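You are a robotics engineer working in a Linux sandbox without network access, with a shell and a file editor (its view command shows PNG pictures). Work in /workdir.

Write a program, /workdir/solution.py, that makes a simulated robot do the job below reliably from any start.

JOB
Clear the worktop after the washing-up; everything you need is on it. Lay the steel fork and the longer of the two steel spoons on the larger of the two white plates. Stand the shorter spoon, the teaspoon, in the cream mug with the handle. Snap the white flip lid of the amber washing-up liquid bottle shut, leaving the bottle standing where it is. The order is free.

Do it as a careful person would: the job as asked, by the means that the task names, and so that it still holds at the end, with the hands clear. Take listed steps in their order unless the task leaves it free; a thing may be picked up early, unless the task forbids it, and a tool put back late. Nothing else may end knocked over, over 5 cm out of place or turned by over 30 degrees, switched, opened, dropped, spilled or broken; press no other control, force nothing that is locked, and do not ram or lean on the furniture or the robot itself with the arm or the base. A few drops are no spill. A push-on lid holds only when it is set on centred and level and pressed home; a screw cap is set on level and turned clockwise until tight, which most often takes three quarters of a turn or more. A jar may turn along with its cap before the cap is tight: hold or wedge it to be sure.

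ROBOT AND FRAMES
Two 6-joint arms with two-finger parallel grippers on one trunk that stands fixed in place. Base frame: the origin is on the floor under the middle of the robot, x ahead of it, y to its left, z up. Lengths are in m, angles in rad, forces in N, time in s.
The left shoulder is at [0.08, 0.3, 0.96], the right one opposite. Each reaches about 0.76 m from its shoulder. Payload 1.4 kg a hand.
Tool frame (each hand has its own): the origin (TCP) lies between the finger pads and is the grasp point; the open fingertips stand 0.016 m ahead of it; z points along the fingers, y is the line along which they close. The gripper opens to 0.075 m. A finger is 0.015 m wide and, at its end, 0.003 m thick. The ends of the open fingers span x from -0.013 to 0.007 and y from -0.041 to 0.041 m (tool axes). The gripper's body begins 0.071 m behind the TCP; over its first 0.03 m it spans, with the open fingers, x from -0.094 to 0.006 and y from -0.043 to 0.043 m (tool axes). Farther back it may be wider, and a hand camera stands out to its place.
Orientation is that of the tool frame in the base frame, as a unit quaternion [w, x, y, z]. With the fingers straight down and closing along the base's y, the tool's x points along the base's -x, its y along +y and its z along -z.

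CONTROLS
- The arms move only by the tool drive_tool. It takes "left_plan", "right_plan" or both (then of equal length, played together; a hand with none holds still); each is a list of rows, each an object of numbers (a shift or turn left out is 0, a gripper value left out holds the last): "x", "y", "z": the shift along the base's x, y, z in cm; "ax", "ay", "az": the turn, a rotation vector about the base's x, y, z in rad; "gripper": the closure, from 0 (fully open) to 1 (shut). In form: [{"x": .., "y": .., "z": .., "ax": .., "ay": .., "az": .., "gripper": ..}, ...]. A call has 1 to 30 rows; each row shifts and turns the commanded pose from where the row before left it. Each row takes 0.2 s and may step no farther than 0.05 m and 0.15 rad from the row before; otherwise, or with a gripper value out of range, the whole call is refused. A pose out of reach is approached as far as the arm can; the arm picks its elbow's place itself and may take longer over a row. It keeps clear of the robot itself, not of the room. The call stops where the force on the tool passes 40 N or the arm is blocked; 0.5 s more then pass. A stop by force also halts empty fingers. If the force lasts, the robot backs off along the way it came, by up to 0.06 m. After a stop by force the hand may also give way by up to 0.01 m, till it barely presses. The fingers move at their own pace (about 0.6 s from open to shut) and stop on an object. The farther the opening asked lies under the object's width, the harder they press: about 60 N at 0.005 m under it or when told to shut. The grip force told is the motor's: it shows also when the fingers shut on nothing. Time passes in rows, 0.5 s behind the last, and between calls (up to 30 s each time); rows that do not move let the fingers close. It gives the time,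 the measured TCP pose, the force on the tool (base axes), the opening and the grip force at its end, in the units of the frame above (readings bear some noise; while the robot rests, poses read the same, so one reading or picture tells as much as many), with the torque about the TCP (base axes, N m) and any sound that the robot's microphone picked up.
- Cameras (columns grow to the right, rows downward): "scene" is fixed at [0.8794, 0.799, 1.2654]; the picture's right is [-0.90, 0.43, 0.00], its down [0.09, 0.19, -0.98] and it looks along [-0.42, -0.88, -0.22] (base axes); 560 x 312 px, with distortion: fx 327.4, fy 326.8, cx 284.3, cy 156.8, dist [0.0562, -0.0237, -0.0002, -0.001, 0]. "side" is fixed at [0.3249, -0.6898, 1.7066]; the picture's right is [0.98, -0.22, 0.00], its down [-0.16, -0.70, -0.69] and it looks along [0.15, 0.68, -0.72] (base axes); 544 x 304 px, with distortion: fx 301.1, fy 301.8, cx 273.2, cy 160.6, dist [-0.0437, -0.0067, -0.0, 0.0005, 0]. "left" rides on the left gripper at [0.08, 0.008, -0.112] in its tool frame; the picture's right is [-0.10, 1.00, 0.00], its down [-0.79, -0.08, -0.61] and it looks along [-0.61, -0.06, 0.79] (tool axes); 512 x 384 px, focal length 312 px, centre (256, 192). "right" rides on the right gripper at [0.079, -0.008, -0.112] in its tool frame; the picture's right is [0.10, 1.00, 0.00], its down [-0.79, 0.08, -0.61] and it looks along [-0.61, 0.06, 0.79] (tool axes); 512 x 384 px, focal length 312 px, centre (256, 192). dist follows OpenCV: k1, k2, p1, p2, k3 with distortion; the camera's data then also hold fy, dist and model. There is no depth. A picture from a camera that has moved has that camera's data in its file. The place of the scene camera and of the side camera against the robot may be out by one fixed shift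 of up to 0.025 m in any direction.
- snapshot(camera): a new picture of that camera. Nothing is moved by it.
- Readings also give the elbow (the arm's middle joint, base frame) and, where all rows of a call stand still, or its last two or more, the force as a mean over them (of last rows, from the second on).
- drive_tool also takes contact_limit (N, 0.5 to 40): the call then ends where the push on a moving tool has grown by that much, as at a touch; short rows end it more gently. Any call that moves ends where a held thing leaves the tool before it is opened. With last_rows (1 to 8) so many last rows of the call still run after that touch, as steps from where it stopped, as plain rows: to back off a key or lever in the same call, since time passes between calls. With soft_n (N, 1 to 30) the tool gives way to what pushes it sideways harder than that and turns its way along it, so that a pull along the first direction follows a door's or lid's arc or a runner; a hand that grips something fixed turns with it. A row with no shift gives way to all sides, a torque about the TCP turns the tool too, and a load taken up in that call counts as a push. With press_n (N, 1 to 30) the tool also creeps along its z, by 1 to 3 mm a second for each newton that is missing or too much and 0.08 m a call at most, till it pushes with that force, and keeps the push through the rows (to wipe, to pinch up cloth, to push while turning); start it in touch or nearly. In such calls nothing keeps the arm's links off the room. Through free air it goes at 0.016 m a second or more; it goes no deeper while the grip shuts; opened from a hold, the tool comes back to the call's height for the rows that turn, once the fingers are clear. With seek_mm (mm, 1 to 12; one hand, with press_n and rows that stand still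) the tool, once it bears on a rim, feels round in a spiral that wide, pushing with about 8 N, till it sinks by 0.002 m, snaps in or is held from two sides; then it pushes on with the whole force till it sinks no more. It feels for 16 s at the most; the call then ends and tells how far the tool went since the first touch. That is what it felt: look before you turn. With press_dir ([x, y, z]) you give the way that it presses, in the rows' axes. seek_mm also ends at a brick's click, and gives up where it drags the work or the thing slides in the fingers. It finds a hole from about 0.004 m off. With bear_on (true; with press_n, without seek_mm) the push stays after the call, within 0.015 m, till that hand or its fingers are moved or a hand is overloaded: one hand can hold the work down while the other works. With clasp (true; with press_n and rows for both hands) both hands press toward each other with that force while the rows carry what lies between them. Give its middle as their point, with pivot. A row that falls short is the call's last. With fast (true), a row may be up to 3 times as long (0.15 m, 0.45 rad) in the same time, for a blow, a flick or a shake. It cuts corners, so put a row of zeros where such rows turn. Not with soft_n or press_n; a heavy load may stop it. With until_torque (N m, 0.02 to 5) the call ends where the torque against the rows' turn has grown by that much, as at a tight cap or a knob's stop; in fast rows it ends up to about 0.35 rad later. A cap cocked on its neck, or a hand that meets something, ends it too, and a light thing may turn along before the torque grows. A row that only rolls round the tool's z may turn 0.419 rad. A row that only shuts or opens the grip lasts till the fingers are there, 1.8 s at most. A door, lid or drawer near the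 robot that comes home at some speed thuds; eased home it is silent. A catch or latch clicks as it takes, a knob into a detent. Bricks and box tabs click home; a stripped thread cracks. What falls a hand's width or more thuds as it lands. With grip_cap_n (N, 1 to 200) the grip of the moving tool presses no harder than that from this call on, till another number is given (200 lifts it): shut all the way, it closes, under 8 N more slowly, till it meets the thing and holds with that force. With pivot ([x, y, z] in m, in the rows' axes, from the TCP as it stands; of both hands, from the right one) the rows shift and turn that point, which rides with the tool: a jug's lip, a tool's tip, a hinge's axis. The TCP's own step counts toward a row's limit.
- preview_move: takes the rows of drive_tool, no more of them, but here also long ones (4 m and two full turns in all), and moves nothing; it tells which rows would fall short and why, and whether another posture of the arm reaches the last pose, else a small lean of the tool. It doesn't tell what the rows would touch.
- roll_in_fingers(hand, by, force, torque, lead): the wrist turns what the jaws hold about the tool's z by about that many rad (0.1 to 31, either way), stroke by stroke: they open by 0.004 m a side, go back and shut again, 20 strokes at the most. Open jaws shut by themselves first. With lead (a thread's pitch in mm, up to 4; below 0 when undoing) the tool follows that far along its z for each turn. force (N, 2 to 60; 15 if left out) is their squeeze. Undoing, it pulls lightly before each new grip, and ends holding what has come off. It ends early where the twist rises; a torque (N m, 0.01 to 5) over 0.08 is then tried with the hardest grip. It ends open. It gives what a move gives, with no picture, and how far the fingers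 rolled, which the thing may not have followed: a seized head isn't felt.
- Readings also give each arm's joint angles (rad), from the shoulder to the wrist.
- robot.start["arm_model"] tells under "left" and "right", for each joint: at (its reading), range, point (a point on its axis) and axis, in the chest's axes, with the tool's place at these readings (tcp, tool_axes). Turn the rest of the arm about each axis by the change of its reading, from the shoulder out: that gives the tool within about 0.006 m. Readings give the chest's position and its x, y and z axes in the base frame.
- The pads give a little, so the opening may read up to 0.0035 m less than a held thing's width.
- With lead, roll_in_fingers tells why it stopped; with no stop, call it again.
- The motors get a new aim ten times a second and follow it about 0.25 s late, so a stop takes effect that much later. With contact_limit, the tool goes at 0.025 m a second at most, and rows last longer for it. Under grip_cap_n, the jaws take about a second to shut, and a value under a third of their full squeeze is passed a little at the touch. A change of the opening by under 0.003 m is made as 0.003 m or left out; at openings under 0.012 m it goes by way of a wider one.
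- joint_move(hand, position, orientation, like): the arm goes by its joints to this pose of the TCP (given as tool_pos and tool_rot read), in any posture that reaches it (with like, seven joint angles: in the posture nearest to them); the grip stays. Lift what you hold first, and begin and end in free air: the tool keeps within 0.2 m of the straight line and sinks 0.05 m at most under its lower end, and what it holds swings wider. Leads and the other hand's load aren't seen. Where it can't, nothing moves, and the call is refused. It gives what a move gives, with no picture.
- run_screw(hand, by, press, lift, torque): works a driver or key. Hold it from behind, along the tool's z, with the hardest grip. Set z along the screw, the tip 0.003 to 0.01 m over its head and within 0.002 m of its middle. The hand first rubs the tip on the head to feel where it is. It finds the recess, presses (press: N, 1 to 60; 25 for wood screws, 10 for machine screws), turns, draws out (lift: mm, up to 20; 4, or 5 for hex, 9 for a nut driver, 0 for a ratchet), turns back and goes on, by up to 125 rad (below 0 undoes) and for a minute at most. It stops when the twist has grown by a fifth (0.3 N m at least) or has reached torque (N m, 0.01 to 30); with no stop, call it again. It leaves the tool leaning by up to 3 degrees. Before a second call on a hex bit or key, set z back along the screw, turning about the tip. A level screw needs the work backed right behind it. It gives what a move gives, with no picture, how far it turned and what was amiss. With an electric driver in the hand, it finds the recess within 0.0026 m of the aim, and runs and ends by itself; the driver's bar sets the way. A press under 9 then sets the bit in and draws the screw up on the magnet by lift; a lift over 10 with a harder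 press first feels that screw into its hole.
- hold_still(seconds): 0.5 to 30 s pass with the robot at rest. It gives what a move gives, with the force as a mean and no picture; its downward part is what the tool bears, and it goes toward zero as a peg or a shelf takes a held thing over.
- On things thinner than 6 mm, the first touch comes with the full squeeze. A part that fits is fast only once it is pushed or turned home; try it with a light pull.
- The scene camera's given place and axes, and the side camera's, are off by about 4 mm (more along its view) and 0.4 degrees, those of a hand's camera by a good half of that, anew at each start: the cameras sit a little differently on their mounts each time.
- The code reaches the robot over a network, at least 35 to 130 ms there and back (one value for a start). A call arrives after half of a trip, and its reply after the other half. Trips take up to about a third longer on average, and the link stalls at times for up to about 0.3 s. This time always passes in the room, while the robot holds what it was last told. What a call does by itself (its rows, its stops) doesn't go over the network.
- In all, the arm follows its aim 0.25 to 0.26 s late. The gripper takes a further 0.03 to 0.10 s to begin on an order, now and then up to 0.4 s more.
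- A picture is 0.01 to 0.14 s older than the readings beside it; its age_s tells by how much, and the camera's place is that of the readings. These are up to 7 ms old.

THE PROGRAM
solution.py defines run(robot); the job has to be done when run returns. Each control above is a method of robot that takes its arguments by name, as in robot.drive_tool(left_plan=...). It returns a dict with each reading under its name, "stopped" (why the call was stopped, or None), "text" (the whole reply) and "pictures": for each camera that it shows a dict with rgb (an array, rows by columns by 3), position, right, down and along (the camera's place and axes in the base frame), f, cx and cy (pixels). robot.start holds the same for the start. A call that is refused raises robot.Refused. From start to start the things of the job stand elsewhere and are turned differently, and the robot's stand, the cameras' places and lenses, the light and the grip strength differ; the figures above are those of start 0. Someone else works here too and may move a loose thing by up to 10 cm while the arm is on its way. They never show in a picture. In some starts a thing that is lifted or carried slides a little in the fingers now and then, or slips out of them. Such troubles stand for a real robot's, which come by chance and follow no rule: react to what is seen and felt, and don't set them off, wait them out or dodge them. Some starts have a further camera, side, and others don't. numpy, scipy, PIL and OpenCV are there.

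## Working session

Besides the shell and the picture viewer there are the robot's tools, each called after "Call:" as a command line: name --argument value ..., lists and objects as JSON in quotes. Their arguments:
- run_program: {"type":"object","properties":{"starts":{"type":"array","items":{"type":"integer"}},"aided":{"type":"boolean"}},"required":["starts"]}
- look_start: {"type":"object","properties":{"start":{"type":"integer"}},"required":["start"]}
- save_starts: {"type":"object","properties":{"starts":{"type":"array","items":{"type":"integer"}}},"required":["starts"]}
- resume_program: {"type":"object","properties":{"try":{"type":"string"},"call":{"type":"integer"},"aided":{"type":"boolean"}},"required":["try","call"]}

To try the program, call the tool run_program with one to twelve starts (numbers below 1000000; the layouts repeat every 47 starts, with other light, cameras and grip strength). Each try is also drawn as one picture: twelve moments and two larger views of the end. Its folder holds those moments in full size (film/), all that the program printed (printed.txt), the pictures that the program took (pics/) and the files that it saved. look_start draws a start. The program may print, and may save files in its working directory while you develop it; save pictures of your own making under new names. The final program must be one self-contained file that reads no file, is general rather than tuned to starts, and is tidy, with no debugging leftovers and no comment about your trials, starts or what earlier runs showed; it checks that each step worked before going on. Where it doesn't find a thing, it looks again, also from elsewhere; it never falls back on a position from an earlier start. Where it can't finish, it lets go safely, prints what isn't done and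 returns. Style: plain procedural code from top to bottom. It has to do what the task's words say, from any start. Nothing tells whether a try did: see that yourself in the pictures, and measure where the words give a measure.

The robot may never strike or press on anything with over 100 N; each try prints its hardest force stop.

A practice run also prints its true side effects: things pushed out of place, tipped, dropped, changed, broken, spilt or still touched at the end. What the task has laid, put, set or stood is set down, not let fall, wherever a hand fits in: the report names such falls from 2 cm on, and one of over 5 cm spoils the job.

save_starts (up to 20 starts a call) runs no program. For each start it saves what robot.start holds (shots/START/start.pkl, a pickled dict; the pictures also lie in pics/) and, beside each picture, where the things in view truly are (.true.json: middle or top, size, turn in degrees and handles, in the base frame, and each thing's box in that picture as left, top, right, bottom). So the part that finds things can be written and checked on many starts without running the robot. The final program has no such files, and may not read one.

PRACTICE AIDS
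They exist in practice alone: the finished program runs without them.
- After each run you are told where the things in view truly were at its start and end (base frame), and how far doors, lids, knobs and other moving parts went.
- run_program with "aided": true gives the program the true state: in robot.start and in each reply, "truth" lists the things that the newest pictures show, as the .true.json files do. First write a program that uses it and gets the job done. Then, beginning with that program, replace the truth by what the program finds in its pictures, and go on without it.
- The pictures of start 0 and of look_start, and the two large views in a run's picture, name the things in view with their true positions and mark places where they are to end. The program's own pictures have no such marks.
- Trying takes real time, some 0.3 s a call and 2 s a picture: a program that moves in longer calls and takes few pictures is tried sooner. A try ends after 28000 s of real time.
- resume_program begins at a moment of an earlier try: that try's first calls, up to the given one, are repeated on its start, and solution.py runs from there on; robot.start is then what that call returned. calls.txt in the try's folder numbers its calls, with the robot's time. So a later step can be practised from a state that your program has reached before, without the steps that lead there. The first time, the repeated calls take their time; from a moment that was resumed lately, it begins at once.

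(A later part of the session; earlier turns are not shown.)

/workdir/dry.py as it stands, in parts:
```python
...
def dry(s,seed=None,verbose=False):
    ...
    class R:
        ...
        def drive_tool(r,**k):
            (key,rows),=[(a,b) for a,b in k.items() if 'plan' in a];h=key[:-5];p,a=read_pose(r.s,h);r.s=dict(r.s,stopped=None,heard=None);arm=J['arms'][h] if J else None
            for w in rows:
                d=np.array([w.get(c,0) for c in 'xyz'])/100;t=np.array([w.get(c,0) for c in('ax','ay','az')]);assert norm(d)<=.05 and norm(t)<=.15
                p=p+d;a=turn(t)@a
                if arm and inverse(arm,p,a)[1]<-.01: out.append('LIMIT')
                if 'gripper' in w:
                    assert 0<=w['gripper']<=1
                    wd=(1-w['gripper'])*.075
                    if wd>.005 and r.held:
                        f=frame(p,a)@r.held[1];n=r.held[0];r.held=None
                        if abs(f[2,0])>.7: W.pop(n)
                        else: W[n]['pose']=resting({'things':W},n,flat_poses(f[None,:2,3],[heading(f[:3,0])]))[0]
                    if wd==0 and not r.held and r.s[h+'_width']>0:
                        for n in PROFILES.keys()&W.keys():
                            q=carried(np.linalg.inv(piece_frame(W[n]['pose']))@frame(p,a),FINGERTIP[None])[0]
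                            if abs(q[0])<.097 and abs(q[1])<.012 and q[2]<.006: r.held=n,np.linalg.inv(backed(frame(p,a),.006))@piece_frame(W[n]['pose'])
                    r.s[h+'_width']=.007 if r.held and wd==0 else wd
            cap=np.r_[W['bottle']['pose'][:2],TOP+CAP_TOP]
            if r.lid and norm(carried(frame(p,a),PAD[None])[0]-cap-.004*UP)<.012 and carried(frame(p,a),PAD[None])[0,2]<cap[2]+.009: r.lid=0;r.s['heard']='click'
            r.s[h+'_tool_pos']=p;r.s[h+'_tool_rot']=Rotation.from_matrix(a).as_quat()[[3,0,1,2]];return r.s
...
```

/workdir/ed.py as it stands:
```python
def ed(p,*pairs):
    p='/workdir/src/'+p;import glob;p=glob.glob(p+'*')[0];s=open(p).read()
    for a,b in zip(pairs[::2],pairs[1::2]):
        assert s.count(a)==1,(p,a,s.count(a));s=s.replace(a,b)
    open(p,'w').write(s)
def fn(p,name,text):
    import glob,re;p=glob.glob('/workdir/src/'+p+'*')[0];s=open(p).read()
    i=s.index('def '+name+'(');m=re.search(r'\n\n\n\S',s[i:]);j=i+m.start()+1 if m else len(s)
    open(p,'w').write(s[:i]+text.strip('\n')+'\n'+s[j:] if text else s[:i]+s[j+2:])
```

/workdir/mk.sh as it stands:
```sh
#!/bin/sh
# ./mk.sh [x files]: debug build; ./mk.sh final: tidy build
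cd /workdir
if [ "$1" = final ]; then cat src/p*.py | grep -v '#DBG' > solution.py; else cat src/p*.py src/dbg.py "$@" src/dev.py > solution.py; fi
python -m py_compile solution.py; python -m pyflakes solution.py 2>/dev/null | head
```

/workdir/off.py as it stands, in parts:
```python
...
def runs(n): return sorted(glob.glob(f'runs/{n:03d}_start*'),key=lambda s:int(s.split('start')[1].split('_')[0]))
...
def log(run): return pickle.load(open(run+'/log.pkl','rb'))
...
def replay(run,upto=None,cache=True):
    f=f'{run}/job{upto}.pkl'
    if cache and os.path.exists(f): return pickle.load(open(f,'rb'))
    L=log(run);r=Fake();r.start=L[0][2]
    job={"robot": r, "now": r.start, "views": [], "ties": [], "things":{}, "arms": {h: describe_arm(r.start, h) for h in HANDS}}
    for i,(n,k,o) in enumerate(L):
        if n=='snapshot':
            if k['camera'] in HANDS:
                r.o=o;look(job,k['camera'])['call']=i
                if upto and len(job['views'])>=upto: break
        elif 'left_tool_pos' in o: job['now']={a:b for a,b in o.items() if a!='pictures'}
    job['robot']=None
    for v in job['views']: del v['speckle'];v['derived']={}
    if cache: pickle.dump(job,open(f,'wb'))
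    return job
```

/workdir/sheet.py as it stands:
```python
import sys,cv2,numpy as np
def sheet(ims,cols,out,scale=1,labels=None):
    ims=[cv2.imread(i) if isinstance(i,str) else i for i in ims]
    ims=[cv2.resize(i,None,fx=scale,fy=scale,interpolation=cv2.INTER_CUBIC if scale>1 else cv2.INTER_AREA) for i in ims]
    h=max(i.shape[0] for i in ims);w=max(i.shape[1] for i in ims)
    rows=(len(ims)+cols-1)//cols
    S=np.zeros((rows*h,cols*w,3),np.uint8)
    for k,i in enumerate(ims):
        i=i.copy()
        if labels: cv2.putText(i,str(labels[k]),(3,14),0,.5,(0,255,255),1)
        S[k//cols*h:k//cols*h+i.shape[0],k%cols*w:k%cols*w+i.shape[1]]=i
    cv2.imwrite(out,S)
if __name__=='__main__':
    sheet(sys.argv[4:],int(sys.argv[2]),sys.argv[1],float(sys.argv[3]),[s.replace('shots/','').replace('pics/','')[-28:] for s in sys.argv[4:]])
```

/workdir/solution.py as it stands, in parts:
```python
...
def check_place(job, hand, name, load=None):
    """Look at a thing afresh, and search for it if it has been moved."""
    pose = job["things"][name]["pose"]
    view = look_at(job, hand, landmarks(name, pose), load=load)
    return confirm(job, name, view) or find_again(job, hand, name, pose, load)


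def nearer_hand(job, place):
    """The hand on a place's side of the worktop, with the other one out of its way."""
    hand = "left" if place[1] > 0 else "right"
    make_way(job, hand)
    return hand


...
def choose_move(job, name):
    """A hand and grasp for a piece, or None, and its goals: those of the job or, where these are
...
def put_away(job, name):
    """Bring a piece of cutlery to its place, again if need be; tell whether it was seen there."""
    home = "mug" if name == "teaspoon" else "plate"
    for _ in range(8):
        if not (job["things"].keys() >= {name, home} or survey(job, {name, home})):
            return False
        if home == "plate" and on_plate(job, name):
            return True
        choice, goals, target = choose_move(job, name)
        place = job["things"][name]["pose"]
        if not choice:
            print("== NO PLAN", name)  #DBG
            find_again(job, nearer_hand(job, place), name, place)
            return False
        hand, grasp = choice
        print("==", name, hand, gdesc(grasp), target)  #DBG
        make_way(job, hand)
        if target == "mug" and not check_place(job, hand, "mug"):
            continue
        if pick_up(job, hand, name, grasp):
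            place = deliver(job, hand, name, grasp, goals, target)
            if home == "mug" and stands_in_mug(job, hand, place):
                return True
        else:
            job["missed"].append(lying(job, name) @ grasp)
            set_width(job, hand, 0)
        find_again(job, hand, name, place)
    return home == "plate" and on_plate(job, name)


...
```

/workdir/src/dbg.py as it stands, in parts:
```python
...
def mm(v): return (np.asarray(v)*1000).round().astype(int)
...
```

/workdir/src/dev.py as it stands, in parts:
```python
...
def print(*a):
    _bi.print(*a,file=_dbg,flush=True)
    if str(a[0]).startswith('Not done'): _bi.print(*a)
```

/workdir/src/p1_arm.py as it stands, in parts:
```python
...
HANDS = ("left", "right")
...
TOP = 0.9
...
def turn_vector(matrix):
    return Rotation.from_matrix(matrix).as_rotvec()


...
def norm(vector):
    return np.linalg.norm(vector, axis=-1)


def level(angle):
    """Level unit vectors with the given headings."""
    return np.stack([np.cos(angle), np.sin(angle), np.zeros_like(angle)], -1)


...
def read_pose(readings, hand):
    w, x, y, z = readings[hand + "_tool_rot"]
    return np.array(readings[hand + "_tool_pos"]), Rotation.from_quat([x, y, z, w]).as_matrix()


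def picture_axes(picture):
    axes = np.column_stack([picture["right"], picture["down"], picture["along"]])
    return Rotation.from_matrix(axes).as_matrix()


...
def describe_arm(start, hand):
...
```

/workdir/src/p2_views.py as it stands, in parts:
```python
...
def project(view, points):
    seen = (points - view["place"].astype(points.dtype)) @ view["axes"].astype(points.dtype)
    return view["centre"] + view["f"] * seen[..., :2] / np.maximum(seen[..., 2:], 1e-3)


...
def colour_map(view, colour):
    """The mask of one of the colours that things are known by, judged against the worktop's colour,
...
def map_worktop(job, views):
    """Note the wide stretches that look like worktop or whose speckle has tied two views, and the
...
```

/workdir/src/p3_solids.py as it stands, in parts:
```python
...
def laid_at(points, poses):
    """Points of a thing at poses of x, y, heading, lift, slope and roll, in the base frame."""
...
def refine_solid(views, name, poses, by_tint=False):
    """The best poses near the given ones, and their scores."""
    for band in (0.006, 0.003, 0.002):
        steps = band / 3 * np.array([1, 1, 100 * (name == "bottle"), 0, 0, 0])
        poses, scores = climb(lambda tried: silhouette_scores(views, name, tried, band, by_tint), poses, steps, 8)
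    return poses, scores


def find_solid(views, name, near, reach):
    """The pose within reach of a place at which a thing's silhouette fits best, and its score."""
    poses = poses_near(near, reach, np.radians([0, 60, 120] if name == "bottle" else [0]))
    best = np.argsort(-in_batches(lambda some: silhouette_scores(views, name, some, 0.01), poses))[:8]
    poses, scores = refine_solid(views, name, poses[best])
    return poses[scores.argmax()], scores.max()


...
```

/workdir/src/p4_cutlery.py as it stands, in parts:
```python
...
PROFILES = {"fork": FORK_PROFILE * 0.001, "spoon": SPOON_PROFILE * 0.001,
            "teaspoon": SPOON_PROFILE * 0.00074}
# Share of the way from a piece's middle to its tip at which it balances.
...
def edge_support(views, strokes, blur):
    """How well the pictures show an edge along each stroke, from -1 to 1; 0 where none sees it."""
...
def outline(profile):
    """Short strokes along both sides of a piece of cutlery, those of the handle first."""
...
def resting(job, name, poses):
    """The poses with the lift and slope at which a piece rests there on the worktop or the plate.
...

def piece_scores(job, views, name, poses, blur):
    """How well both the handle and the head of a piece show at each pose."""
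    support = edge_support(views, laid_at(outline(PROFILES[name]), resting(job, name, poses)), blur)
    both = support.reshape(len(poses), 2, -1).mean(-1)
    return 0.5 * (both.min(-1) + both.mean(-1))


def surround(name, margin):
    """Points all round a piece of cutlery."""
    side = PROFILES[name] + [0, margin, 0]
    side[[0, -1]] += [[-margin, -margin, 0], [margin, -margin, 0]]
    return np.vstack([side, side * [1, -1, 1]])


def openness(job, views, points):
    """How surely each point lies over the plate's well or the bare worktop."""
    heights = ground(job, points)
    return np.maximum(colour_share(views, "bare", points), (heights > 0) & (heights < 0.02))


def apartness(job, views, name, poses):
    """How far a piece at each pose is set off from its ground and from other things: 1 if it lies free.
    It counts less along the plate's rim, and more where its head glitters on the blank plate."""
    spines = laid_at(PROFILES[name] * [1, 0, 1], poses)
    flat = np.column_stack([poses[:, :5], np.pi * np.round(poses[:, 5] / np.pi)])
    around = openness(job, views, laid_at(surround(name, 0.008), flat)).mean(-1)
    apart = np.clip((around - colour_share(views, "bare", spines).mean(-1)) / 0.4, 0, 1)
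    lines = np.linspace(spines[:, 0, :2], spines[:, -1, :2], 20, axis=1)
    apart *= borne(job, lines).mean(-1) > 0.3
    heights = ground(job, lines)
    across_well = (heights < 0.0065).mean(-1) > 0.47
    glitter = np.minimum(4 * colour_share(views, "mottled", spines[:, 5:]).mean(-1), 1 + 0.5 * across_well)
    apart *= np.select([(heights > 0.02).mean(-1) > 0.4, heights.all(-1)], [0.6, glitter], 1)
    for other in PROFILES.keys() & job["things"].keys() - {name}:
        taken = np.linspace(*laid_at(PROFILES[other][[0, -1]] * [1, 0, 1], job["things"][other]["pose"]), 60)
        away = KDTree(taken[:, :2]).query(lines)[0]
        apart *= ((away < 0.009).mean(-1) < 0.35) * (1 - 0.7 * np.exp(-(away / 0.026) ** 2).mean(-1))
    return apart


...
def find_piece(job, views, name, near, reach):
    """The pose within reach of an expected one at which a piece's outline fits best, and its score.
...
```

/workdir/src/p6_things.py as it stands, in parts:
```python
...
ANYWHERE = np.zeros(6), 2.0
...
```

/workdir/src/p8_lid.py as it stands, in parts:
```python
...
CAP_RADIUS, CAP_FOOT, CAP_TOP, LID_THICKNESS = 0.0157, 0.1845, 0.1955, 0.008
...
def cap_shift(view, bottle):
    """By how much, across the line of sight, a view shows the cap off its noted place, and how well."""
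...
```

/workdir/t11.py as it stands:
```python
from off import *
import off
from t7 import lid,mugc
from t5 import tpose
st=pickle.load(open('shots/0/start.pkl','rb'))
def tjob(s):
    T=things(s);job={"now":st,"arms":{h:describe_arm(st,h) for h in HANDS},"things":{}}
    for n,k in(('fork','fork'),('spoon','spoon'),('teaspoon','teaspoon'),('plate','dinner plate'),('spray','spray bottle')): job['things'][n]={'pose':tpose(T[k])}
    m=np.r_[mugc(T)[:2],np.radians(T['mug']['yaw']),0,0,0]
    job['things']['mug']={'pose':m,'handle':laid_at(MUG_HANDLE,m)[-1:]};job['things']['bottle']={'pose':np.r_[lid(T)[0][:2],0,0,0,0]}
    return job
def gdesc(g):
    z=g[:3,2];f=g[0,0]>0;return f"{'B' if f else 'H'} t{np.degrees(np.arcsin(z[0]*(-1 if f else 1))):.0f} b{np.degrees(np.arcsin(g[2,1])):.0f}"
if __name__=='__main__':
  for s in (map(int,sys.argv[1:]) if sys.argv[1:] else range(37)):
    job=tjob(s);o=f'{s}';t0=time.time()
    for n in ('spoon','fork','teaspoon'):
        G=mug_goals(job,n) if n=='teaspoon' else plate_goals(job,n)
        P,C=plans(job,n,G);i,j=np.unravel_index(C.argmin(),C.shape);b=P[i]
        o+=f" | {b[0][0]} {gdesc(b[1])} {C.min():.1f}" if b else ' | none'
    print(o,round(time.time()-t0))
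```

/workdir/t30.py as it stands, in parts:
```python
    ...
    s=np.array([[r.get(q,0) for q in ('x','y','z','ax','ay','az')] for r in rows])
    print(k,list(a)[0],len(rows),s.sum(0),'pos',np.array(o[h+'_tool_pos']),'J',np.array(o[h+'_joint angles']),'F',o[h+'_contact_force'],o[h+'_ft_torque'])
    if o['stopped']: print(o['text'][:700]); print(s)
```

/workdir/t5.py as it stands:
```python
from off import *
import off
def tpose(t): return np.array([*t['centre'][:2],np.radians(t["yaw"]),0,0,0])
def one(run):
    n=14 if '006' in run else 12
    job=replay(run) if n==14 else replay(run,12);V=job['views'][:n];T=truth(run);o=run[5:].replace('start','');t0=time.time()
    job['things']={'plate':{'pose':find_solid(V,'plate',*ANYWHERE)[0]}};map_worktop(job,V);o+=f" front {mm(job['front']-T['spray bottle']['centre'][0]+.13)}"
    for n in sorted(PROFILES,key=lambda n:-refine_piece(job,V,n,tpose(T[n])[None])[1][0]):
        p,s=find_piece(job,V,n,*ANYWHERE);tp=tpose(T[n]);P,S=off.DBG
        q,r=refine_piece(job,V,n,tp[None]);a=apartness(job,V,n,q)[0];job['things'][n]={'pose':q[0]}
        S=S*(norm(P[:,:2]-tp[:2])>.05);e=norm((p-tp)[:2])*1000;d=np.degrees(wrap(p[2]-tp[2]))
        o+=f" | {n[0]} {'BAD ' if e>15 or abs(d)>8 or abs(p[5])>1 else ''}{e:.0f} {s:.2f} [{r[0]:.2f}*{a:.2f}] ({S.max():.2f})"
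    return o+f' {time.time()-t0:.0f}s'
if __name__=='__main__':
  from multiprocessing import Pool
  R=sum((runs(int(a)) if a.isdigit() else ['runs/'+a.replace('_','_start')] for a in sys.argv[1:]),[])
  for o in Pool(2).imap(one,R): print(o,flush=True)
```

```bash
cd /workdir && export OMP_NUM_THREADS=1 OPENBLAS_NUM_THREADS=1 && python t5.py 18 && cat > t40.py <<'E'
from off import *
import off
run='runs/018_start67';job=replay(run,32);V=job['views'];job['things']={};map_worktop(job,V[:12])
ims=[]
for ks,q in (((12,13,14),np.array([0.61,-0.297,4.758,0.001,0.045,1.63])),((1,4,5),np.array([0.663,0.186,0.402,0,0,0]))):
  for k in ks:
    v=V[k];im=v['rgb'][:,:,::-1].copy();px=project(v,laid_at(surround('fork',.008),q))
    for x in px: cv2.circle(im,tuple(int(u) for u in x),1,(0,0,255),-1)
    ims.append(im[::-1,::-1])
w=cv2.cvtColor(cv2.resize(np.uint8(255*job['worktop'][::-1,::-1]),(768,288),interpolation=0),cv2.COLOR_GRAY2BGR)
cv2.imwrite('v/a.png',np.vstack([np.hstack(ims[:3]),np.hstack(ims[3:]),np.hstack([w,0*w])]))
E
python t40.py
```

```text
018_36 front -13 | t 0 0.75 [0.75*1.00] (0.55) | s 2 0.63 [0.63*1.00] (0.34) | f 4 0.63 [0.62*1.00] (0.36) 26s
018_49 front 7 | f 3 0.85 [0.85*1.00] (0.43) | t 1 0.81 [0.81*1.00] (0.55) | s 2 0.76 [0.77*1.00] (0.34) 26s
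018_54 front -14 | f 2 0.76 [0.75*1.00] (0.49) | t 3 0.75 [0.75*1.00] (0.57) | s 1 0.73 [0.73*1.00] (0.37) 26s
018_57 front 8 | f 4 0.83 [0.83*1.00] (0.51) | t 3 0.75 [0.75*1.00] (0.62) | s 1 0.71 [0.71*1.00] (0.34) 26s
018_60 front -12 | f 4 0.80 [0.80*1.00] (0.42) | t 1 0.71 [0.71*1.00] (0.51) | s 3 0.64 [0.64*1.00] (0.35) 25s
018_65 front -9 | f 7 0.79 [0.79*1.00] (0.55) | s 11 0.72 [0.72*1.00] (0.46) | t 3 0.72 [0.55*1.00] (0.29) 25s
018_67 front -6 | t 3 0.74 [0.74*1.00] (0.54) | s 5 0.68 [0.68*0.98] (0.32) | f BAD 490 0.35 [0.47*0.43] (0.35) 25s
018_83 front -13 | t 1 0.77 [0.77*1.00] (0.58) | f 6 0.70 [0.70*1.00] (0.47) | s 3 0.69 [0.69*1.00] (0.34) 25s
```

View /workdir/v/a.png

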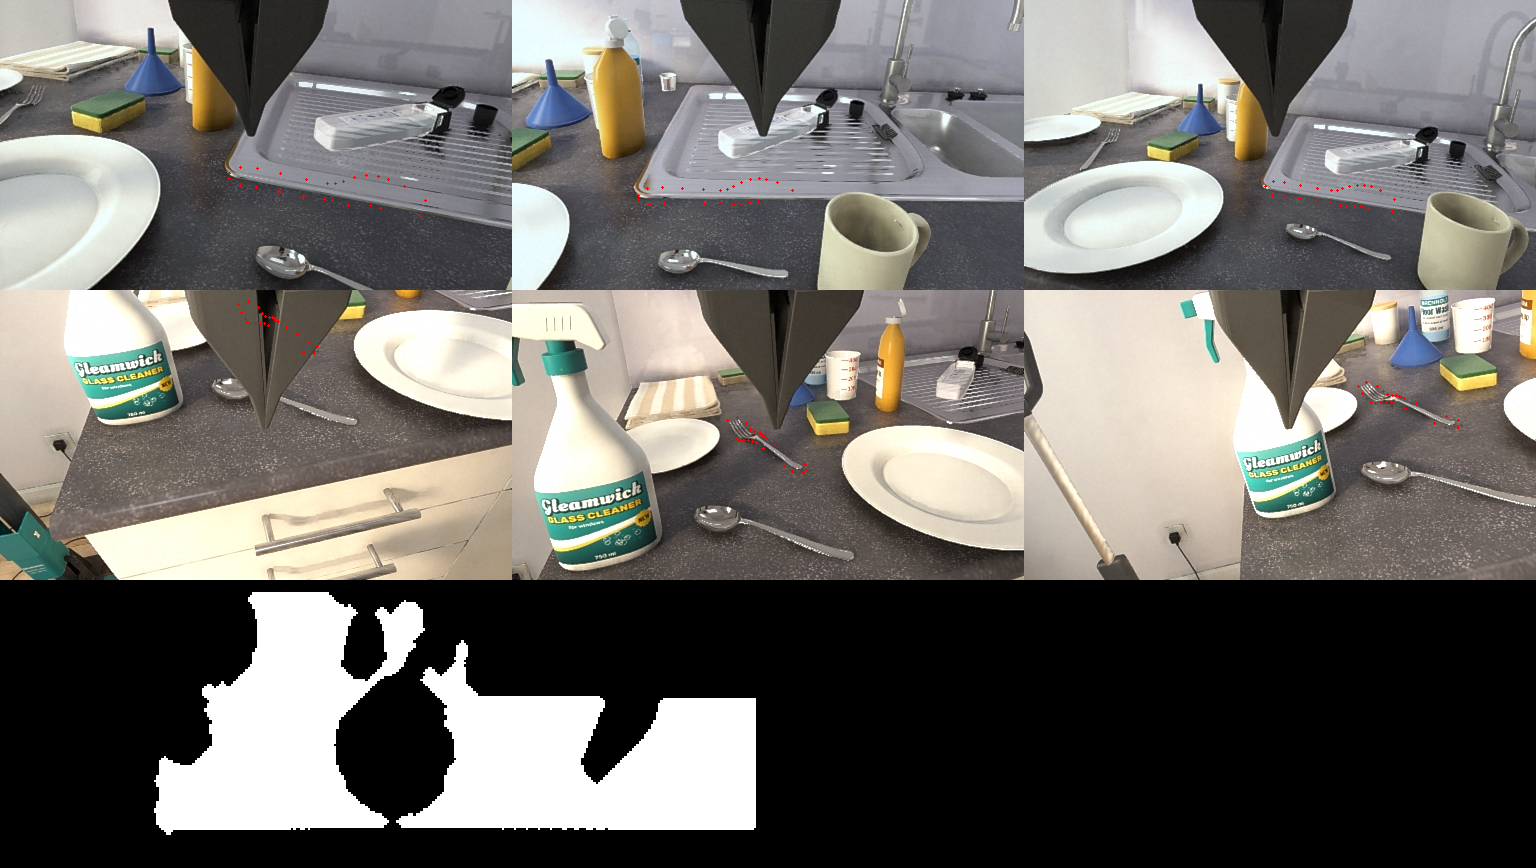

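```bash
cd /workdir && export OMP_NUM_THREADS=1 OPENBLAS_NUM_THREADS=1 && grep -n "around = openness" src/p4_cutlery.py && python - <<'E'
from ed import *
ed('p4','''    around = openness(job, views, laid_at(surround(name, 0.008), flat)).mean(-1)
''','''    around = both_halves(openness(job, views, laid_at(surround(name, 0.008), flat)))
''','''    support = edge_support(views, laid_at(outline(PROFILES[name]), resting(job, name, poses)), blur)
    both = support.reshape(len(poses), 2, -1).mean(-1)
    return 0.5 * (both.min(-1) + both.mean(-1))
''','''    return both_halves(edge_support(views, laid_at(outline(PROFILES[name]), resting(job, name, poses)), blur))
''','''def piece_scores(''','''def both_halves(values):
    """A mean of each row of values in which its weaker half counts most."""
    halves = values.reshape(len(values), 2, -1).mean(-1)
    return 0.5 * (halves.min(-1) + halves.mean(-1))


def piece_scores(''')
E
timeout 400 python t5.py 18 17 015_20 | cut -c1-150
python - <<'E'
from off import *
job=replay('runs/018_start67',32);V=job['views'];job['things']={};map_worktop(job,V[:12])
job['things']['teaspoon']={'pose':np.array([0.494,-0.316,1.444,0,0,0])}
for c in(3,4,5): print(find_piece(job,V[12:12+c],'fork',np.array([0.61,-0.297,4.758,0.001,0.045,1.63]),.22))
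E
```

```text
111:    around = openness(job, views, laid_at(surround(name, 0.008), flat)).mean(-1)
018_36 front -13 | t 1 0.75 [0.75*1.00] (0.55) | s 2 0.63 [0.63*1.00] (0.28) | f 4 0.62 [0.62*1.00] (0.19) 26s
018_49 front 7 | f 3 0.85 [0.85*1.00] (0.43) | t 1 0.81 [0.81*1.00] (0.55) | s 3 0.77 [0.77*1.00] (0.24) 26s
018_54 front -14 | f 2 0.76 [0.75*1.00] (0.49) | t 3 0.75 [0.75*1.00] (0.57) | s 1 0.73 [0.73*1.00] (0.25) 25s
018_57 front 8 | f 4 0.83 [0.83*1.00] (0.51) | t 3 0.75 [0.75*1.00] (0.62) | s 1 0.71 [0.71*1.00] (0.10) 25s
018_60 front -12 | f 4 0.80 [0.80*1.00] (0.41) | t 1 0.71 [0.71*1.00] (0.51) | s 3 0.64 [0.64*1.00] (0.34) 24s
018_65 front -9 | f 7 0.79 [0.79*1.00] (0.55) | s 11 0.72 [0.72*1.00] (0.46) | t 3 0.72 [0.55*1.00] (0.23) 25s
018_67 front -6 | t 3 0.74 [0.74*1.00] (0.54) | s 5 0.64 [0.68*0.93] (0.26) | f 13 0.24 [0.47*0.33] (0.21) 24s
018_83 front -13 | t 1 0.77 [0.77*1.00] (0.58) | f 6 0.70 [0.70*1.00] (0.47) | s 3 0.70 [0.69*1.00] (0.21) 24s
017_6 front -7 | t 2 0.73 [0.73*1.00] (0.50) | s 1 0.72 [0.72*1.00] (0.38) | f 5 0.63 [0.63*1.00] (0.10) 23s
017_24 front -12 | t 3 0.75 [0.74*1.00] (0.50) | s 0 0.70 [0.69*1.00] (0.41) | f 6 0.62 [0.62*1.00] (0.18) 24s
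017_31 front -7 | t 0 0.74 [0.74*1.00] (0.56) | s 5 0.72 [0.73*1.00] (0.41) | f 6 0.66 [0.66*1.00] (0.17) 24s
017_32 front -10 | f 11 0.75 [0.75*1.00] (0.46) | s 6 0.70 [0.71*1.00] (0.40) | t 2 0.66 [0.66*1.00] (0.10) 23s
017_33 front -8 | s 3 0.74 [0.73*1.00] (0.20) | f 5 0.63 [0.72*0.87] (0.41) | t 1 0.70 [0.70*1.00] (0.17) 23s
017_34 front -8 | f 3 0.77 [0.77*1.00] (0.46) | s 1 0.76 [0.77*1.00] (0.50) | t 2 0.75 [0.75*1.00] (0.11) 23s
017_35 front 2 | f 2 0.78 [0.77*1.00] (0.47) | s 1 0.74 [0.74*1.00] (0.42) | t 2 0.72 [0.72*1.00] (0.15) 22s
017_36 front -12 | t 1 0.75 [0.75*1.00] (0.56) | f 3 0.63 [0.63*1.00] (0.42) | s 2 0.62 [0.62*1.00] (0.18) 23s
015_20 front -8 | s 5 0.77 [0.77*1.00] (0.47) | t 2 0.74 [0.74*1.00] (0.41) | f BAD 16 0.55 [0.55*1.00] (0.45) 22s
(array([ 0.611, -0.287,  4.749,  0.001,  0.045,  1.63 ]), np.float32(0.24504465))
(array([ 0.611, -0.298,  4.758,  0.001,  0.045,  1.63 ]), np.float32(0.1614888))
(array([ 0.612, -0.308,  4.76 ,  0.001,  0.045,  1.63 ]), np.float32(0.17150778))
```

```bash
cd /workdir && export OMP_NUM_THREADS=1 OPENBLAS_NUM_THREADS=1 && timeout 570 python t35.py 018_36 018_54 018_83 018_65 018_60 017_6 017_32 016_26 015_19 015_20 015_21 014_13 2>&1 | tail -12
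```

```text
018_36: f 3(4) 0.79(0.68) | fP 3(1) 0.83(0.88) | sP 2(3) 0.95(0.96) | fP 3(1) 0.79(0.84) |
018_54: fP 4(2) 0.90(0.91) | s 0(1) 0.89(0.82) | s 0(0) 0.87(0.86) | sP 2(3) 0.92(0.86) | sP 2(3) 0.54(0.54) |
018_83: fP 3(2) 0.92(0.93) | s 4(2) 0.78(0.68) | sP 2(2) 0.75(0.72) | t 2(2) 0.89(0.84) | fP 3(2) 0.86(0.90) | sP 2(2) 0.78(0.81) |
018_65: fP 1(2) 0.76(0.87) | sP 0(1) 0.78(0.77) | fP 3(3) 0.72(0.72) |
018_60: fP 1(3) 0.92(0.91) | sP 3(3) 0.81(0.76) | sP 3(4) 0.84(0.82) |
017_6: fR175 BAD5(3) 0.66(0.72) d3 r74 | fPR174 7(9) 0.81(0.79) | s 2(2) 0.86(0.77) | sP 4(9) 0.91(0.97) | tR176 3(3) 0.72(0.70) | sP 3(3) 0.81(0.85) |
017_32: fP 2(3) 0.85(0.87) | sP 1(2) 0.66(0.69) | t 2(2) 0.87(0.87) | fP 3(3) 0.56(0.65) | sP 7(4) 0.66(0.76) |
016_26: f 3(14) 0.87(0.52) | fP 2(1) 0.84(0.74) | s 3(3) 0.93(0.93) | sP 3(5) 0.69(0.60) | fP 2(2) 0.71(0.69) | sP 3(3) 0.85(0.77) |
015_19: fP 5(21) 0.51(0.43) | s 3(3) 0.86(0.78) | sP 6(1) 0.70(0.59) | fP 1(5) 0.63(0.54) | sP 4(10) 0.71(0.55) |
015_20: f 2(5) 0.87(0.86) | f 1(7) 0.97(0.63) | f 1(1) 0.88(0.87) | fP 3(3) 0.76(0.68) | sP 4(4) 0.56(0.50) | t 1(1) 0.88(0.88) | fP 4(2) 0.75(0.69) | sP 5(5) 0.60(0.55) |
015_21: f 1(3) 0.94(0.86) | fP BAD19(1) 0.68(0.60) | sP 1(1) 0.75(0.67) | fP 1(1) 0.61(0.53) | sP 2(3) 0.55(0.48) |
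014_13: f 1(1) 0.92(0.84) | f 1(1) 0.95(0.94) | f 2(2) 0.90(0.90) | f 1(1) 0.91(0.91) | fR175 2(1) 0.79(0.80) | fR175 2(2) 0.79(0.79) | fR175 3(2) 0.78(0.82) | s 1(1) 0.89(0.88) | sP 3(6) 0.97(0.80) |
```

```bash
cd /workdir && export OMP_NUM_THREADS=1 OPENBLAS_NUM_THREADS=1 && python - <<'E'
from ed import *
ed('p7','''        if target == "mug" and not check_place(job, hand, "mug"):
            continue
''','','''        choice, goals, target = choose_move(job, name)
''','''        if home == "mug" and not check_place(job, nearer_hand(job, job["things"]["mug"]["pose"]), "mug"):
            continue
        choice, goals, target = choose_move(job, name)
''')
E
./mk.sh final; wc -l solution.py; awk 'length>120{print FILENAME": "FNR": "length}' solution.py; grep -n "print\|DBG\|dbg\|truth\|open(\|global " solution.py
python - <<'E'
import ast,re,collections
s=open('/workdir/solution.py').read();t=ast.parse(s)
loads=collections.Counter(n.id for n in ast.walk(t) if isinstance(n,ast.Name) and isinstance(n.ctx,ast.Load))
for n in t.body:
    names=[n.name] if isinstance(n,ast.FunctionDef) else [x.id for tg in getattr(n,'targets',[]) for x in ast.walk(tg) if isinstance(x,ast.Name)]
    for x in names:
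        if not loads[x] and x!='run': print('unused',x)
    if isinstance(n,ast.FunctionDef):
        l={x.id for x in ast.walk(n) if isinstance(x,ast.Name) and isinstance(x.ctx,ast.Load)}
        st={x.id for x in ast.walk(n) if isinstance(x,ast.Name) and isinstance(x.ctx,ast.Store)}|{a.arg for a in n.args.args}
        if st-l-{'_'}: print(n.name,'unused locals',st-l-{'_'})
L=s.split('\n')
for i,l in enumerate(L):
    if l.startswith(('def ','# -----')):
        b=0
        while L[i-1-b]=='': b+=1
        if b!=2 and not L[i-1-b].startswith('# -----'): print('blank',i+1,b,l[:50])
print(len(re.findall(r'\n\n\n\n',s)),len(re.findall(r' +\n',s)))
E
timeout 500 python dry.py
```

```text
1589 solution.py
1589:        print("Not done:" if step in job["to do"] else "Done:", outcome)
shut_lid unused locals {'sureness'}
blank 294 1 # ------------------------------------------------
blank 645 1 # ------------------------------------------------
0 0
8 fo l H t10 b-9 s-13 p; LIMIT sp l H t-10 b9 s-7 p; te r B t-10 b0 s-17 m;
22 fo l B t-0 b-9 s-16 p; LIMIT sp l B t-10 b-15 s6 p; te r B t-20 b0 s-26 m;
```

```bash
cd /workdir && export OMP_NUM_THREADS=1 OPENBLAS_NUM_THREADS=1 && grep -h "^lid " runs/01[5678]*/dbg.txt | sed 's/.*\] //' | awk '{print $1}' | sort | head -8 | tr '\n' ' '; echo; grep -h "^cap shift" runs/01[678]*/dbg.txt | sed 's/.*\] //' | awk '{print $1}' | sort | head -8 | tr '\n' ' '; echo; sed -i "s/out.append('LIMIT')/out.append('LIMIT');verbose and builtins.print('LIMIT',[sys._getframe(i).f_code.co_name for i in(3,4,5)],*inverse(arm,p,a))/" dry.py; python dry.py 8 | grep -B2 -A2 "^LIMIT" | head -14;  python dry.py 22 | grep "^LIMIT" | head -5; grep -A8 "^cap shift.*0.09" runs/017_start24/dbg.txt | head -3; grep -n "^lid\|^cap" runs/017_start24/dbg.txt
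```

```text
0.33 0.34 0.35 0.36 0.36 0.36 0.36 0.37 
0.09 0.11 0.11 0.11 0.14 0.15 0.16 0.36 
  low c0 tipz 22 err [0 0 0] [ 0. -0.  0.] F [ 0. -1.  1.] w 0.007 0.1
  end c0 tipz 16 err [0 0 0] [ 0. -0.  0.] F [ 0. -1.  1.] w 0.007 0.1
LIMIT ['move_to', 'withdraw', 'deliver'] [0.504 1.004 0.252 1.51  1.59  1.045] -0.01902144324286678
LIMIT ['move_to', 'withdraw', 'deliver'] [0.505 0.991 0.252 1.51  1.59  1.045] -0.019021617061099134
LIMIT ['move_to', 'withdraw', 'deliver'] [0.505 0.985 0.252 1.51  1.59  1.045] -0.019021706640494004
LIMIT ['holding', 'withdraw', 'deliver'] [0.505 0.985 0.252 1.51  1.59  1.045] -0.01902170664050793
LIMIT ['holding', 'withdraw', 'deliver'] [0.505 0.985 0.252 1.51  1.59  1.045] -0.01902170664050793
== spoon left H t-10 b9 s-7 plate
  hover c0 tipz 74 err [0 0 0] [0. 0. 0.] F [ 0. -1.  1.] w 0.0 0.1
LIMIT ['move_to', 'withdraw', 'deliver'] [0.661 1.025 0.262 1.507 1.686 1.959] -0.014149213936582099
LIMIT ['move_to', 'withdraw', 'deliver'] [0.664 1.006 0.262 1.505 1.687 1.961] -0.01431749239873726
LIMIT ['move_to', 'withdraw', 'deliver'] [0.666 0.992 0.262 1.505 1.687 1.963] -0.014317577928603276
LIMIT ['move_to', 'withdraw', 'deliver'] [0.667 0.986 0.262 1.505 1.687 1.964] -0.014317621040911627
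LIMIT ['holding', 'withdraw', 'deliver'] [0.667 0.986 0.262 1.505 1.687 1.964] -0.014317621040890838
cap shift [ 0.001 -0.002  0.005] 0.09 away 1.0
  confirm bottle v20 [ 0 -1 33] seen 1.0 score 0.84
  confirm bottle v20 [0 0 0] seen 0.87 score 0.82
12:lid [12. 70.] 0.48 16
14:cap shift [ 0.001 -0.002  0.005] 0.09 away 1.0
19:lid [ 6. 70.] 0.45 21
21:cap shift [-0.     0.001 -0.01 ] 0.36 away 0.99
33:lid [336.   0.] 0.45 26
```

```bash
cd /workdir && export OMP_NUM_THREADS=1 OPENBLAS_NUM_THREADS=1 && grep "^cap shift" runs/01[678]*/dbg.txt | sed 's/runs.//;s/.dbg.txt:cap shift//;s/_start/_/' | tr -s ' '; grep "truth lid" runs/017_start24/dbg.txt; cat > t41.py <<'E'
from off import *
job=replay('runs/017_start24',70);V=job['views'];b=find_solid(V[:12],'bottle',*ANYWHERE)[0];b=refine_solid(V[:16],'bottle',b[None],True)[0][0];ims=[]
for k in(15,16,21):
    v=V[k];im=cv2.resize(v['rgb'][:,:,::-1].copy(),None,fx=2,fy=2,interpolation=cv2.INTER_CUBIC);print(k,cap_shift(v,b),v['place'])
    for z in(CAP_FOOT,CAP_TOP):
        for x in project(v,np.r_[b[:2],TOP+z]+CAP_RADIUS*level(np.linspace(0,6.28,20)))*2: cv2.circle(im,tuple(int(u) for u in x),1,(0,0,255),-1)
    ims.append(im[::-1,::-1][:,256:768])
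cv2.imwrite('v/a.png',np.hstack(ims))
E
python t41.py
```

```text
016_11 [ 0.001 0.002 -0.001] 0.55 away -0.31
016_24 [ 0. -0.001 -0.001] 0.15 away 1.0
016_24 [-0. 0.001 -0.004] 0.14 away 1.0
016_24 [ 0. -0.001 -0.003] 0.16 away 1.0
016_24 [-0. 0.001 -0.01 ] 0.11 away 1.0
016_24 [ 0.001 -0.002 -0.01 ] 0.11 away 1.0
016_24 [ 0. -0.001 0.004] 0.11 away 1.0
016_24 [ 0.001 -0.004 0.001] 0.59 away 1.0
016_25 [ 0.001 0.002 -0.003] 0.61 away -0.71
016_26 [ 0. -0.001 -0.004] 0.6 away 0.99
016_28 [ 0.001 0.003 -0.002] 0.53 away 0.42
016_29 [ 0.002 -0.004 -0.002] 0.47 away 0.01
016_30 [ 0.001 0.002 -0.003] 0.51 away 0.03
017_24 [ 0.001 -0.002 0.005] 0.09 away 1.0
017_24 [-0. 0.001 -0.01 ] 0.36 away 0.99
017_31 [-0.001 0.003 -0.003] 0.48 away 0.04
017_32 [ 0.002 -0.004 -0.004] 0.53 away -0.21
017_33 [ 0.001 0.002 -0.001] 0.55 away -0.46
017_34 [ 0. 0.001 -0.004] 0.56 away 0.88
017_35 [ 0. 0.001 -0.002] 0.59 away -0.94
017_36 [ 0.002 -0.003 -0.004] 0.54 away 1.0
018_36 [ 0.002 -0.003 -0.003] 0.54 away 1.0
018_49 [-0.001 0.002 -0.001] 0.63 away -0.86
018_54 [ 0.001 -0.001 -0.005] 0.53 away 0.54
018_57 [ 0.001 0.003 -0.004] 0.62 away -0.99
018_60 [ 0.001 -0.003 -0.004] 0.45 away -0.51
018_65 [0.001 0.002 0.003] 0.59 away -0.74
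018_67 [ 0.001 -0.004 0. ] 0.62 away 0.77
018_83 [ 0.001 -0.003 -0.003] 0.56 away 1.0
   truth lid 10.0 70.0 cap err [-3  2]
   truth lid 10.0 70.0 cap err [-3  2]
   truth lid 10.0 -0.0 cap err [-4  1]
15 (array([ 0., -0.,  0.]), np.float64(0.5784700095653534)) [ 0.333 -0.152  1.137]
16 (array([ 0.001, -0.004,  0.009]), np.float64(0.09367543458938599)) [ 0.509 -0.194  1.124]
21 (array([ 0.001, -0.003, -0.01 ]), np.float64(0.5751559019088746)) [ 0.511 -0.194  1.127]
```

View /workdir/v/a.png

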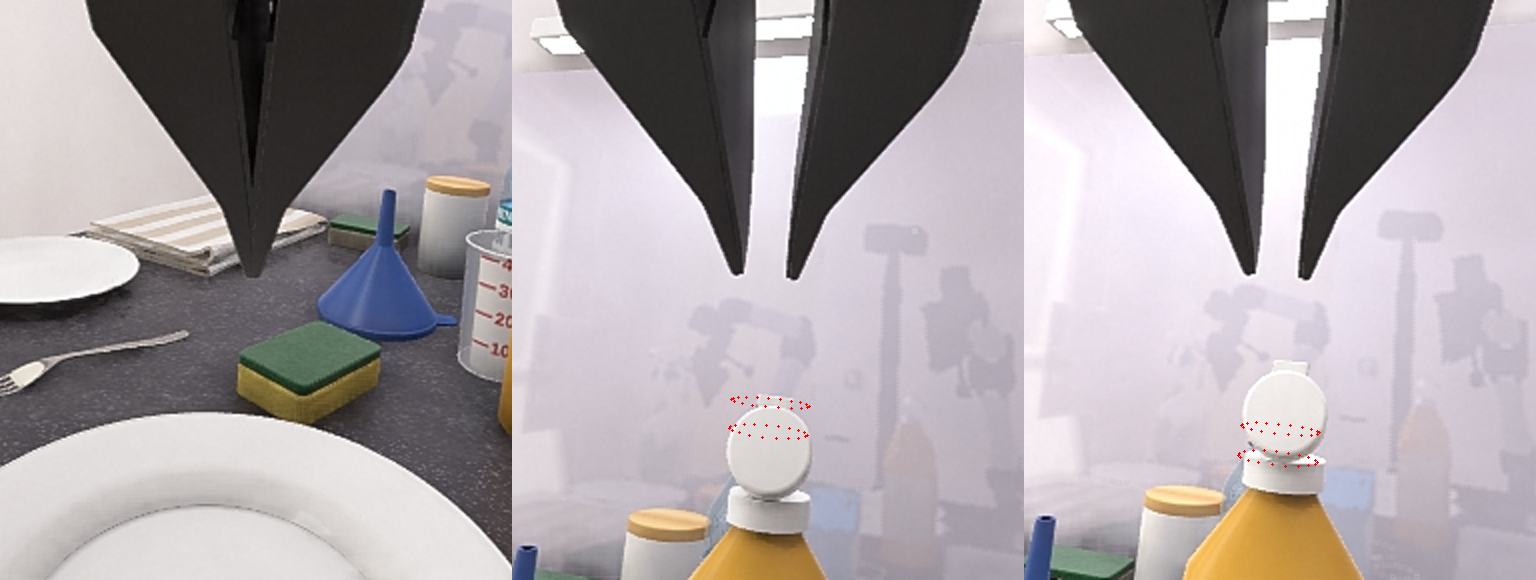

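```bash
cd /workdir && export OMP_NUM_THREADS=1 OPENBLAS_NUM_THREADS=1 && python - <<'E'
from off import *
for run,ks in(('017_start24',(15,16,21)),('018_start67',(36,)),('017_start34',(16,))):
  job=replay('runs/'+run,70);V=job['views'];L=log('runs/'+run)
  for k in ks:
    v=V[k];c=v['call'];o=L[c][2];h=v['hand'];p=o['pictures'][h]
    print(run,k,h,'call',c,'J',v['joints'],'err',mm(v['error'][:3]),np.degrees(v['error'][3:]).round(1),'pitch',np.degrees(np.arcsin(-v['read'][1][2,2])).round(1),'ties',[(b,len(px)) for a,b,px,_ in job['ties'] if a==k],'age',p.get('age_s'))
    for i in range(c-3,c+2):
        n,kw,r=L[i]
        if h+'_tool_pos' in r: print('    ',i,n,len(kw.get(h+'_plan',[])),r['time_s'],r[h+'_tool_pos'],r[h+'_joint angles'],r[h+'_contact_force'],r.get('stopped'),'REACH' if 'reach' in r['text'] else '')
E
```

```text
017_start24 15 right call 42 J [0.492 0.33  1.064 1.12  1.532 0.015] err [-3  6 11] [ 0.  -4.4  1.2] pitch 54.0 ties [(np.int64(2), 11), (np.int64(3), 11), (np.int64(4), 11), (np.int64(5), 8)] age 0.014
     39 drive_tool 15 87.4 [0.5591, -0.3143, 1.0934] [-0.037, 0.442, 0.0, 0.967, 0.97, 1.555, 0.037] [-4.3, -0.3, -3.9] None 
     41 drive_tool 11 90.4 [0.4465, -0.0846, 1.0916] [0.494, 0.335, 0.0, 1.058, 1.122, 1.534, 0.017] [2.0, 0.2, 0.9] None 
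     43 drive_tool 2 91.9 [0.446, -0.0848, 1.0914] [0.494, 0.335, 0.0, 1.056, 1.126, 1.534, 0.017] [1.9, 0.7, -0.5] None 
017_start24 16 right call 45 J [0.233 0.772 0.451 0.858 1.541 0.032] err [-7  1 14] [-1.4 -4.3  0.3] pitch 29.2 ties [] age 0.044
     43 drive_tool 2 91.9 [0.446, -0.0848, 1.0914] [0.494, 0.335, 0.0, 1.056, 1.126, 1.534, 0.017] [1.9, 0.7, -0.5] None 
     44 drive_tool 10 94.5 [0.6447, -0.1542, 1.1309] [0.234, 0.792, 0.0, 0.417, 0.88, 1.543, 0.033] [-4.2, -0.4, -2.4] None 
     46 drive_tool 21 99.5 [0.2325, -0.4072, 1.0447] [-0.572, -0.318, 0.0, 1.819, 1.358, 1.573, 0.082] [2.2, 0.2, 0.1] None 
017_start24 21 right call 60 J [0.233 0.746 0.492 0.816 1.541 0.029] err [-7  1 15] [-1.4 -4.3  0.3] pitch 27.7 ties [] age 0.038
     58 drive_tool 2 123.5 [0.4448, -0.0864, 1.094] [0.492, 0.323, 0.0, 1.065, 1.124, 1.534, 0.012] [0.0, -1.1, 0.4] None 
     59 drive_tool 10 126.1 [0.6466, -0.1536, 1.139] [0.234, 0.764, 0.0, 0.459, 0.834, 1.543, 0.03] [6.2, 2.2, 4.1] None 
     61 drive_tool 19 130.8 [0.7133, -0.131, 1.1414] [0.244, 0.784, 0.0, 0.709, 0.253, 1.541, 0.035] [5.2, 1.8, 3.0] None 
018_start67 36 right call 90 J [ 0.251  0.614  0.729  0.692  1.551 -0.023] err [-11  -3   6] [ 1.3 -1.4 -1.3] pitch 26.6 ties [] age 0.024
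     88 drive_tool 2 196.6 [0.4464, -0.0766, 1.1308] [0.518, 0.414, 0.0, 0.784, 1.278, 1.546, -0.033] [0.7, -1.3, -1.8] None 
     89 drive_tool 10 199.2 [0.6345, -0.1509, 1.1431] [0.25, 0.625, 0.0, 0.71, 0.702, 1.548, -0.026] [-6.8, -1.0, -3.9] None 
     91 drive_tool 18 204.0 [0.7222, -0.1658, 1.1589] [0.197, 0.77, 0.0, 0.714, 0.208, 1.553, -0.024] [6.8, 2.6, 4.1] None 
017_start34 16 left call 45 J [0.281 0.529 0.838 0.622 1.578 0.04 ] err [0 0 1] [ 2.  -0.7 -1.4] pitch 24.0 ties [] age 0.108
     43 drive_tool 2 92.8 [0.4326, 0.0678, 1.1346] [0.557, 0.351, 0.0, 0.873, 1.23, 1.581, 0.038] [1.3, -1.0, 0.8] None 
     44 drive_tool 9 95.2 [0.6204, 0.1373, 1.1591] [0.281, 0.538, 0.0, 0.822, 0.63, 1.576, 0.038] [-0.4, -0.7, 2.0] None 
     46 drive_tool 17 99.5 [0.6872, 0.0975, 1.1584] [0.311, 0.649, 0.0, 0.927, 0.105, 1.578, 0.038] [-6.6, 1.8, -2.4] None 
```

```bash
cd /workdir && export OMP_NUM_THREADS=1 OPENBLAS_NUM_THREADS=1 && python - <<'E'
from off import *
for run in('017_start24','016_start24'):
  job=replay('runs/'+run,70);V=job['views'];L=log('runs/'+run);b=find_solid(V[:12],'bottle',*ANYWHERE)[0];b=refine_solid(V[:16],'bottle',b[None],True)[0][0];print(run,b)
  for k,v in enumerate(V):
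    c=v['call'];h=v['hand'];r=[q[2] for q in L[:c] if h+'_tool_pos' in q[2]][-1];p,a=read_pose(r,h)
    if v['place'][0]>.48 and v['place'][2]>1.07 and k<52:
        m=(colour_map(v,'amber')>0);m=ndimage.binary_opening(m,iterations=2);lab,n=ndimage.label(m);px=project(v,np.r_[b[:2],TOP+CAP_FOOT]);col=int(px[0]);rows=np.where(m[:,col])[0]
        print(k,'moved',((v['read'][0]-p)*1000).round(1),np.degrees(turn_vector(v['read'][1]@a.T)).round(2),'cam',mm(v['place']),'pitch',np.degrees(np.arcsin(-v['axes'][2,2])).round(1),'pred row',px.round(),'amber top',rows.max() if len(rows) else None,'age',L[c][2]['pictures'][h]['age_s'],[ (t['centre'],t.get('pivot')) for t in L[c][2].get('truth',[]) if t['name'].startswith('flip')])
E
```

```text
017_start24 [ 0.764 -0.121 -1.333  0.     0.     0.   ]
16 moved [-0.2 -0.5  2.5] [ 0.1  -0.43  0.02] cam [ 509 -194 1124] pitch -12.1 pred row [256.  74.] amber top 21 age 0.044 [([0.75, -0.125, 1.113], [0.748, -0.125, 1.096])]
21 moved [-0.9 -0.8  0.6] [ 0.03 -0.09  0.02] cam [ 511 -194 1127] pitch -13.5 pred row [257.  61.] amber top 42 age 0.038 [([0.75, -0.125, 1.113], [0.748, -0.125, 1.096])]
016_start24 [ 0.765 -0.12   1.814  0.     0.     0.   ]
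16 moved [-0.9 -0.7  3.3] [ 0.09 -0.53  0.07] cam [ 544 -184 1121] pitch -21.1 pred row [264.  11.] amber top None age 0.015 [([0.75, -0.125, 1.113], [0.748, -0.125, 1.096])]
21 moved [-0.7  0.1 -0.6] [-0.01 -0.12  0.12] cam [ 542 -187 1122] pitch -20.6 pred row [266.  14.] amber top None age 0.017 [([0.75, -0.125, 1.113], [0.748, -0.125, 1.096])]
26 moved [-0.8 -0.6  2.8] [ 0.11 -0.45  0.01] cam [ 539 -186 1125] pitch -20.3 pred row [265.  11.] amber top None age 0.029 [([0.75, -0.125, 1.113], [0.748, -0.125, 1.096])]
31 moved [ 0.3 -0.2  3.7] [ 0.22 -0.86  0.05] cam [ 542 -185 1118] pitch -19.6 pred row [262.  27.] amber top None age 0.035 [([0.75, -0.125, 1.113], [0.748, -0.125, 1.096])]
```

```bash
cd /workdir && export OMP_NUM_THREADS=1 OPENBLAS_NUM_THREADS=1 && python - <<'E'
from off import *
D=[]
for run in runs(16)+runs(17)+runs(18):
  L=log(run);arms={h:describe_arm(L[0][2],h) for h in HANDS};last=L[0][2];lk={}
  for i,(n,k,o) in enumerate(L):
    if n=='snapshot' and k['camera'] in HANDS:
        h=k['camera'];p=o['pictures'][h];a=picture_axes(p)@arms[h]['camera_axes'].T;pl=p['position']-a@arms[h]['camera'];q,b=read_pose(last,h)
        D.append((last[h+'_joint angles'][3],1000*norm(pl-q),np.degrees(norm(turn_vector(a@b.T))),int(run.split('start')[1]),i,pl[2]))
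    elif 'left_tool_pos' in o: last=o
  del L
D=np.array(D)
for lo,hi in((0,.45),(.45,.55),(.55,.7),(.7,.9),(.9,1.3),(1.3,3)):
    d=D[(D[:,0]>lo)&(D[:,0]<=hi)];print(lo,hi,len(d),np.percentile(d[:,1],[50,90,99,100]).round(1),np.percentile(d[:,2],[50,90,99,100]).round(2))
print(D[np.argsort(-D[:,1])[:14]].round(2));print(D[D[:,0]<.55].round(2))
E
```

```text
0 0.45 8 [2.2 3.6 3.7 3.7] [0.31 0.66 0.87 0.89]
0.45 0.55 9 [0.8 2.4 2.9 2.9] [0.14 0.37 0.45 0.46]
0.55 0.7 35 [0.7 1.1 2.2 2.2] [0.11 0.22 0.37 0.4 ]
0.7 0.9 210 [0.7 1.2 1.4 1.4] [0.12 0.19 0.24 0.26]
0.9 1.3 542 [0.7 1.1 1.6 2. ] [0.12 0.2  0.28 0.38]
1.3 3 745 [0.6 1.1 1.8 2.2] [0.11 0.19 0.28 0.34]
[[  0.42   3.73   0.89  24.    90.     1.14]
 [  0.44   3.51   0.54  24.    45.     1.15]
 [  0.44   2.95   0.56  24.   231.     1.14]
 [  0.45   2.94   0.46  24.    75.     1.15]
 [  0.42   2.59   0.44  24.    45.     1.13]
 [  0.5    2.25   0.19  24.   261.     1.15]
 [  0.65   2.24   0.4    6.   165.     1.04]
 [  1.82   2.2    0.21  30.   194.     1.1 ]
 [  1.35   2.17   0.13  28.   231.     1.1 ]
 [  0.69   2.05   0.28  30.    79.     1.14]
 [  1.18   2.04   0.38  67.    34.     1.13]
 [  1.     2.     0.18  57.    45.     1.16]
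 [  1.7    2.     0.09  28.   237.     1.01]
 [  1.11   1.98   0.18   6.   205.     1.11]]
[[  0.53   0.54   0.14   6.   344.     0.93]
 [  0.44   3.51   0.54  24.    45.     1.15]
 [  0.45   0.97   0.17  24.    60.     1.15]
 [  0.45   2.94   0.46  24.    75.     1.15]
 [  0.42   3.73   0.89  24.    90.     1.14]
 [  0.44   2.95   0.56  24.   231.     1.14]
 [  0.39   1.84   0.18  24.   246.     1.13]
 [  0.5    2.25   0.19  24.   261.     1.15]
 [  0.48   1.5    0.14  30.    45.     1.16]
 [  0.42   2.59   0.44  24.    45.     1.13]
 [  0.46   1.36   0.1   24.    60.     1.14]
 [  0.44   0.64   0.11  32.   106.     0.96]
 [  0.48   0.75   0.26  36.    45.     1.16]
 [  0.48   0.63   0.35  36.    45.     1.15]
 [  0.54   0.48   0.14  60.    91.     0.97]
 [  0.43   0.8    0.13  65.    45.     1.15]
 [  0.46   0.78   0.05  83.    45.     1.15]]
```

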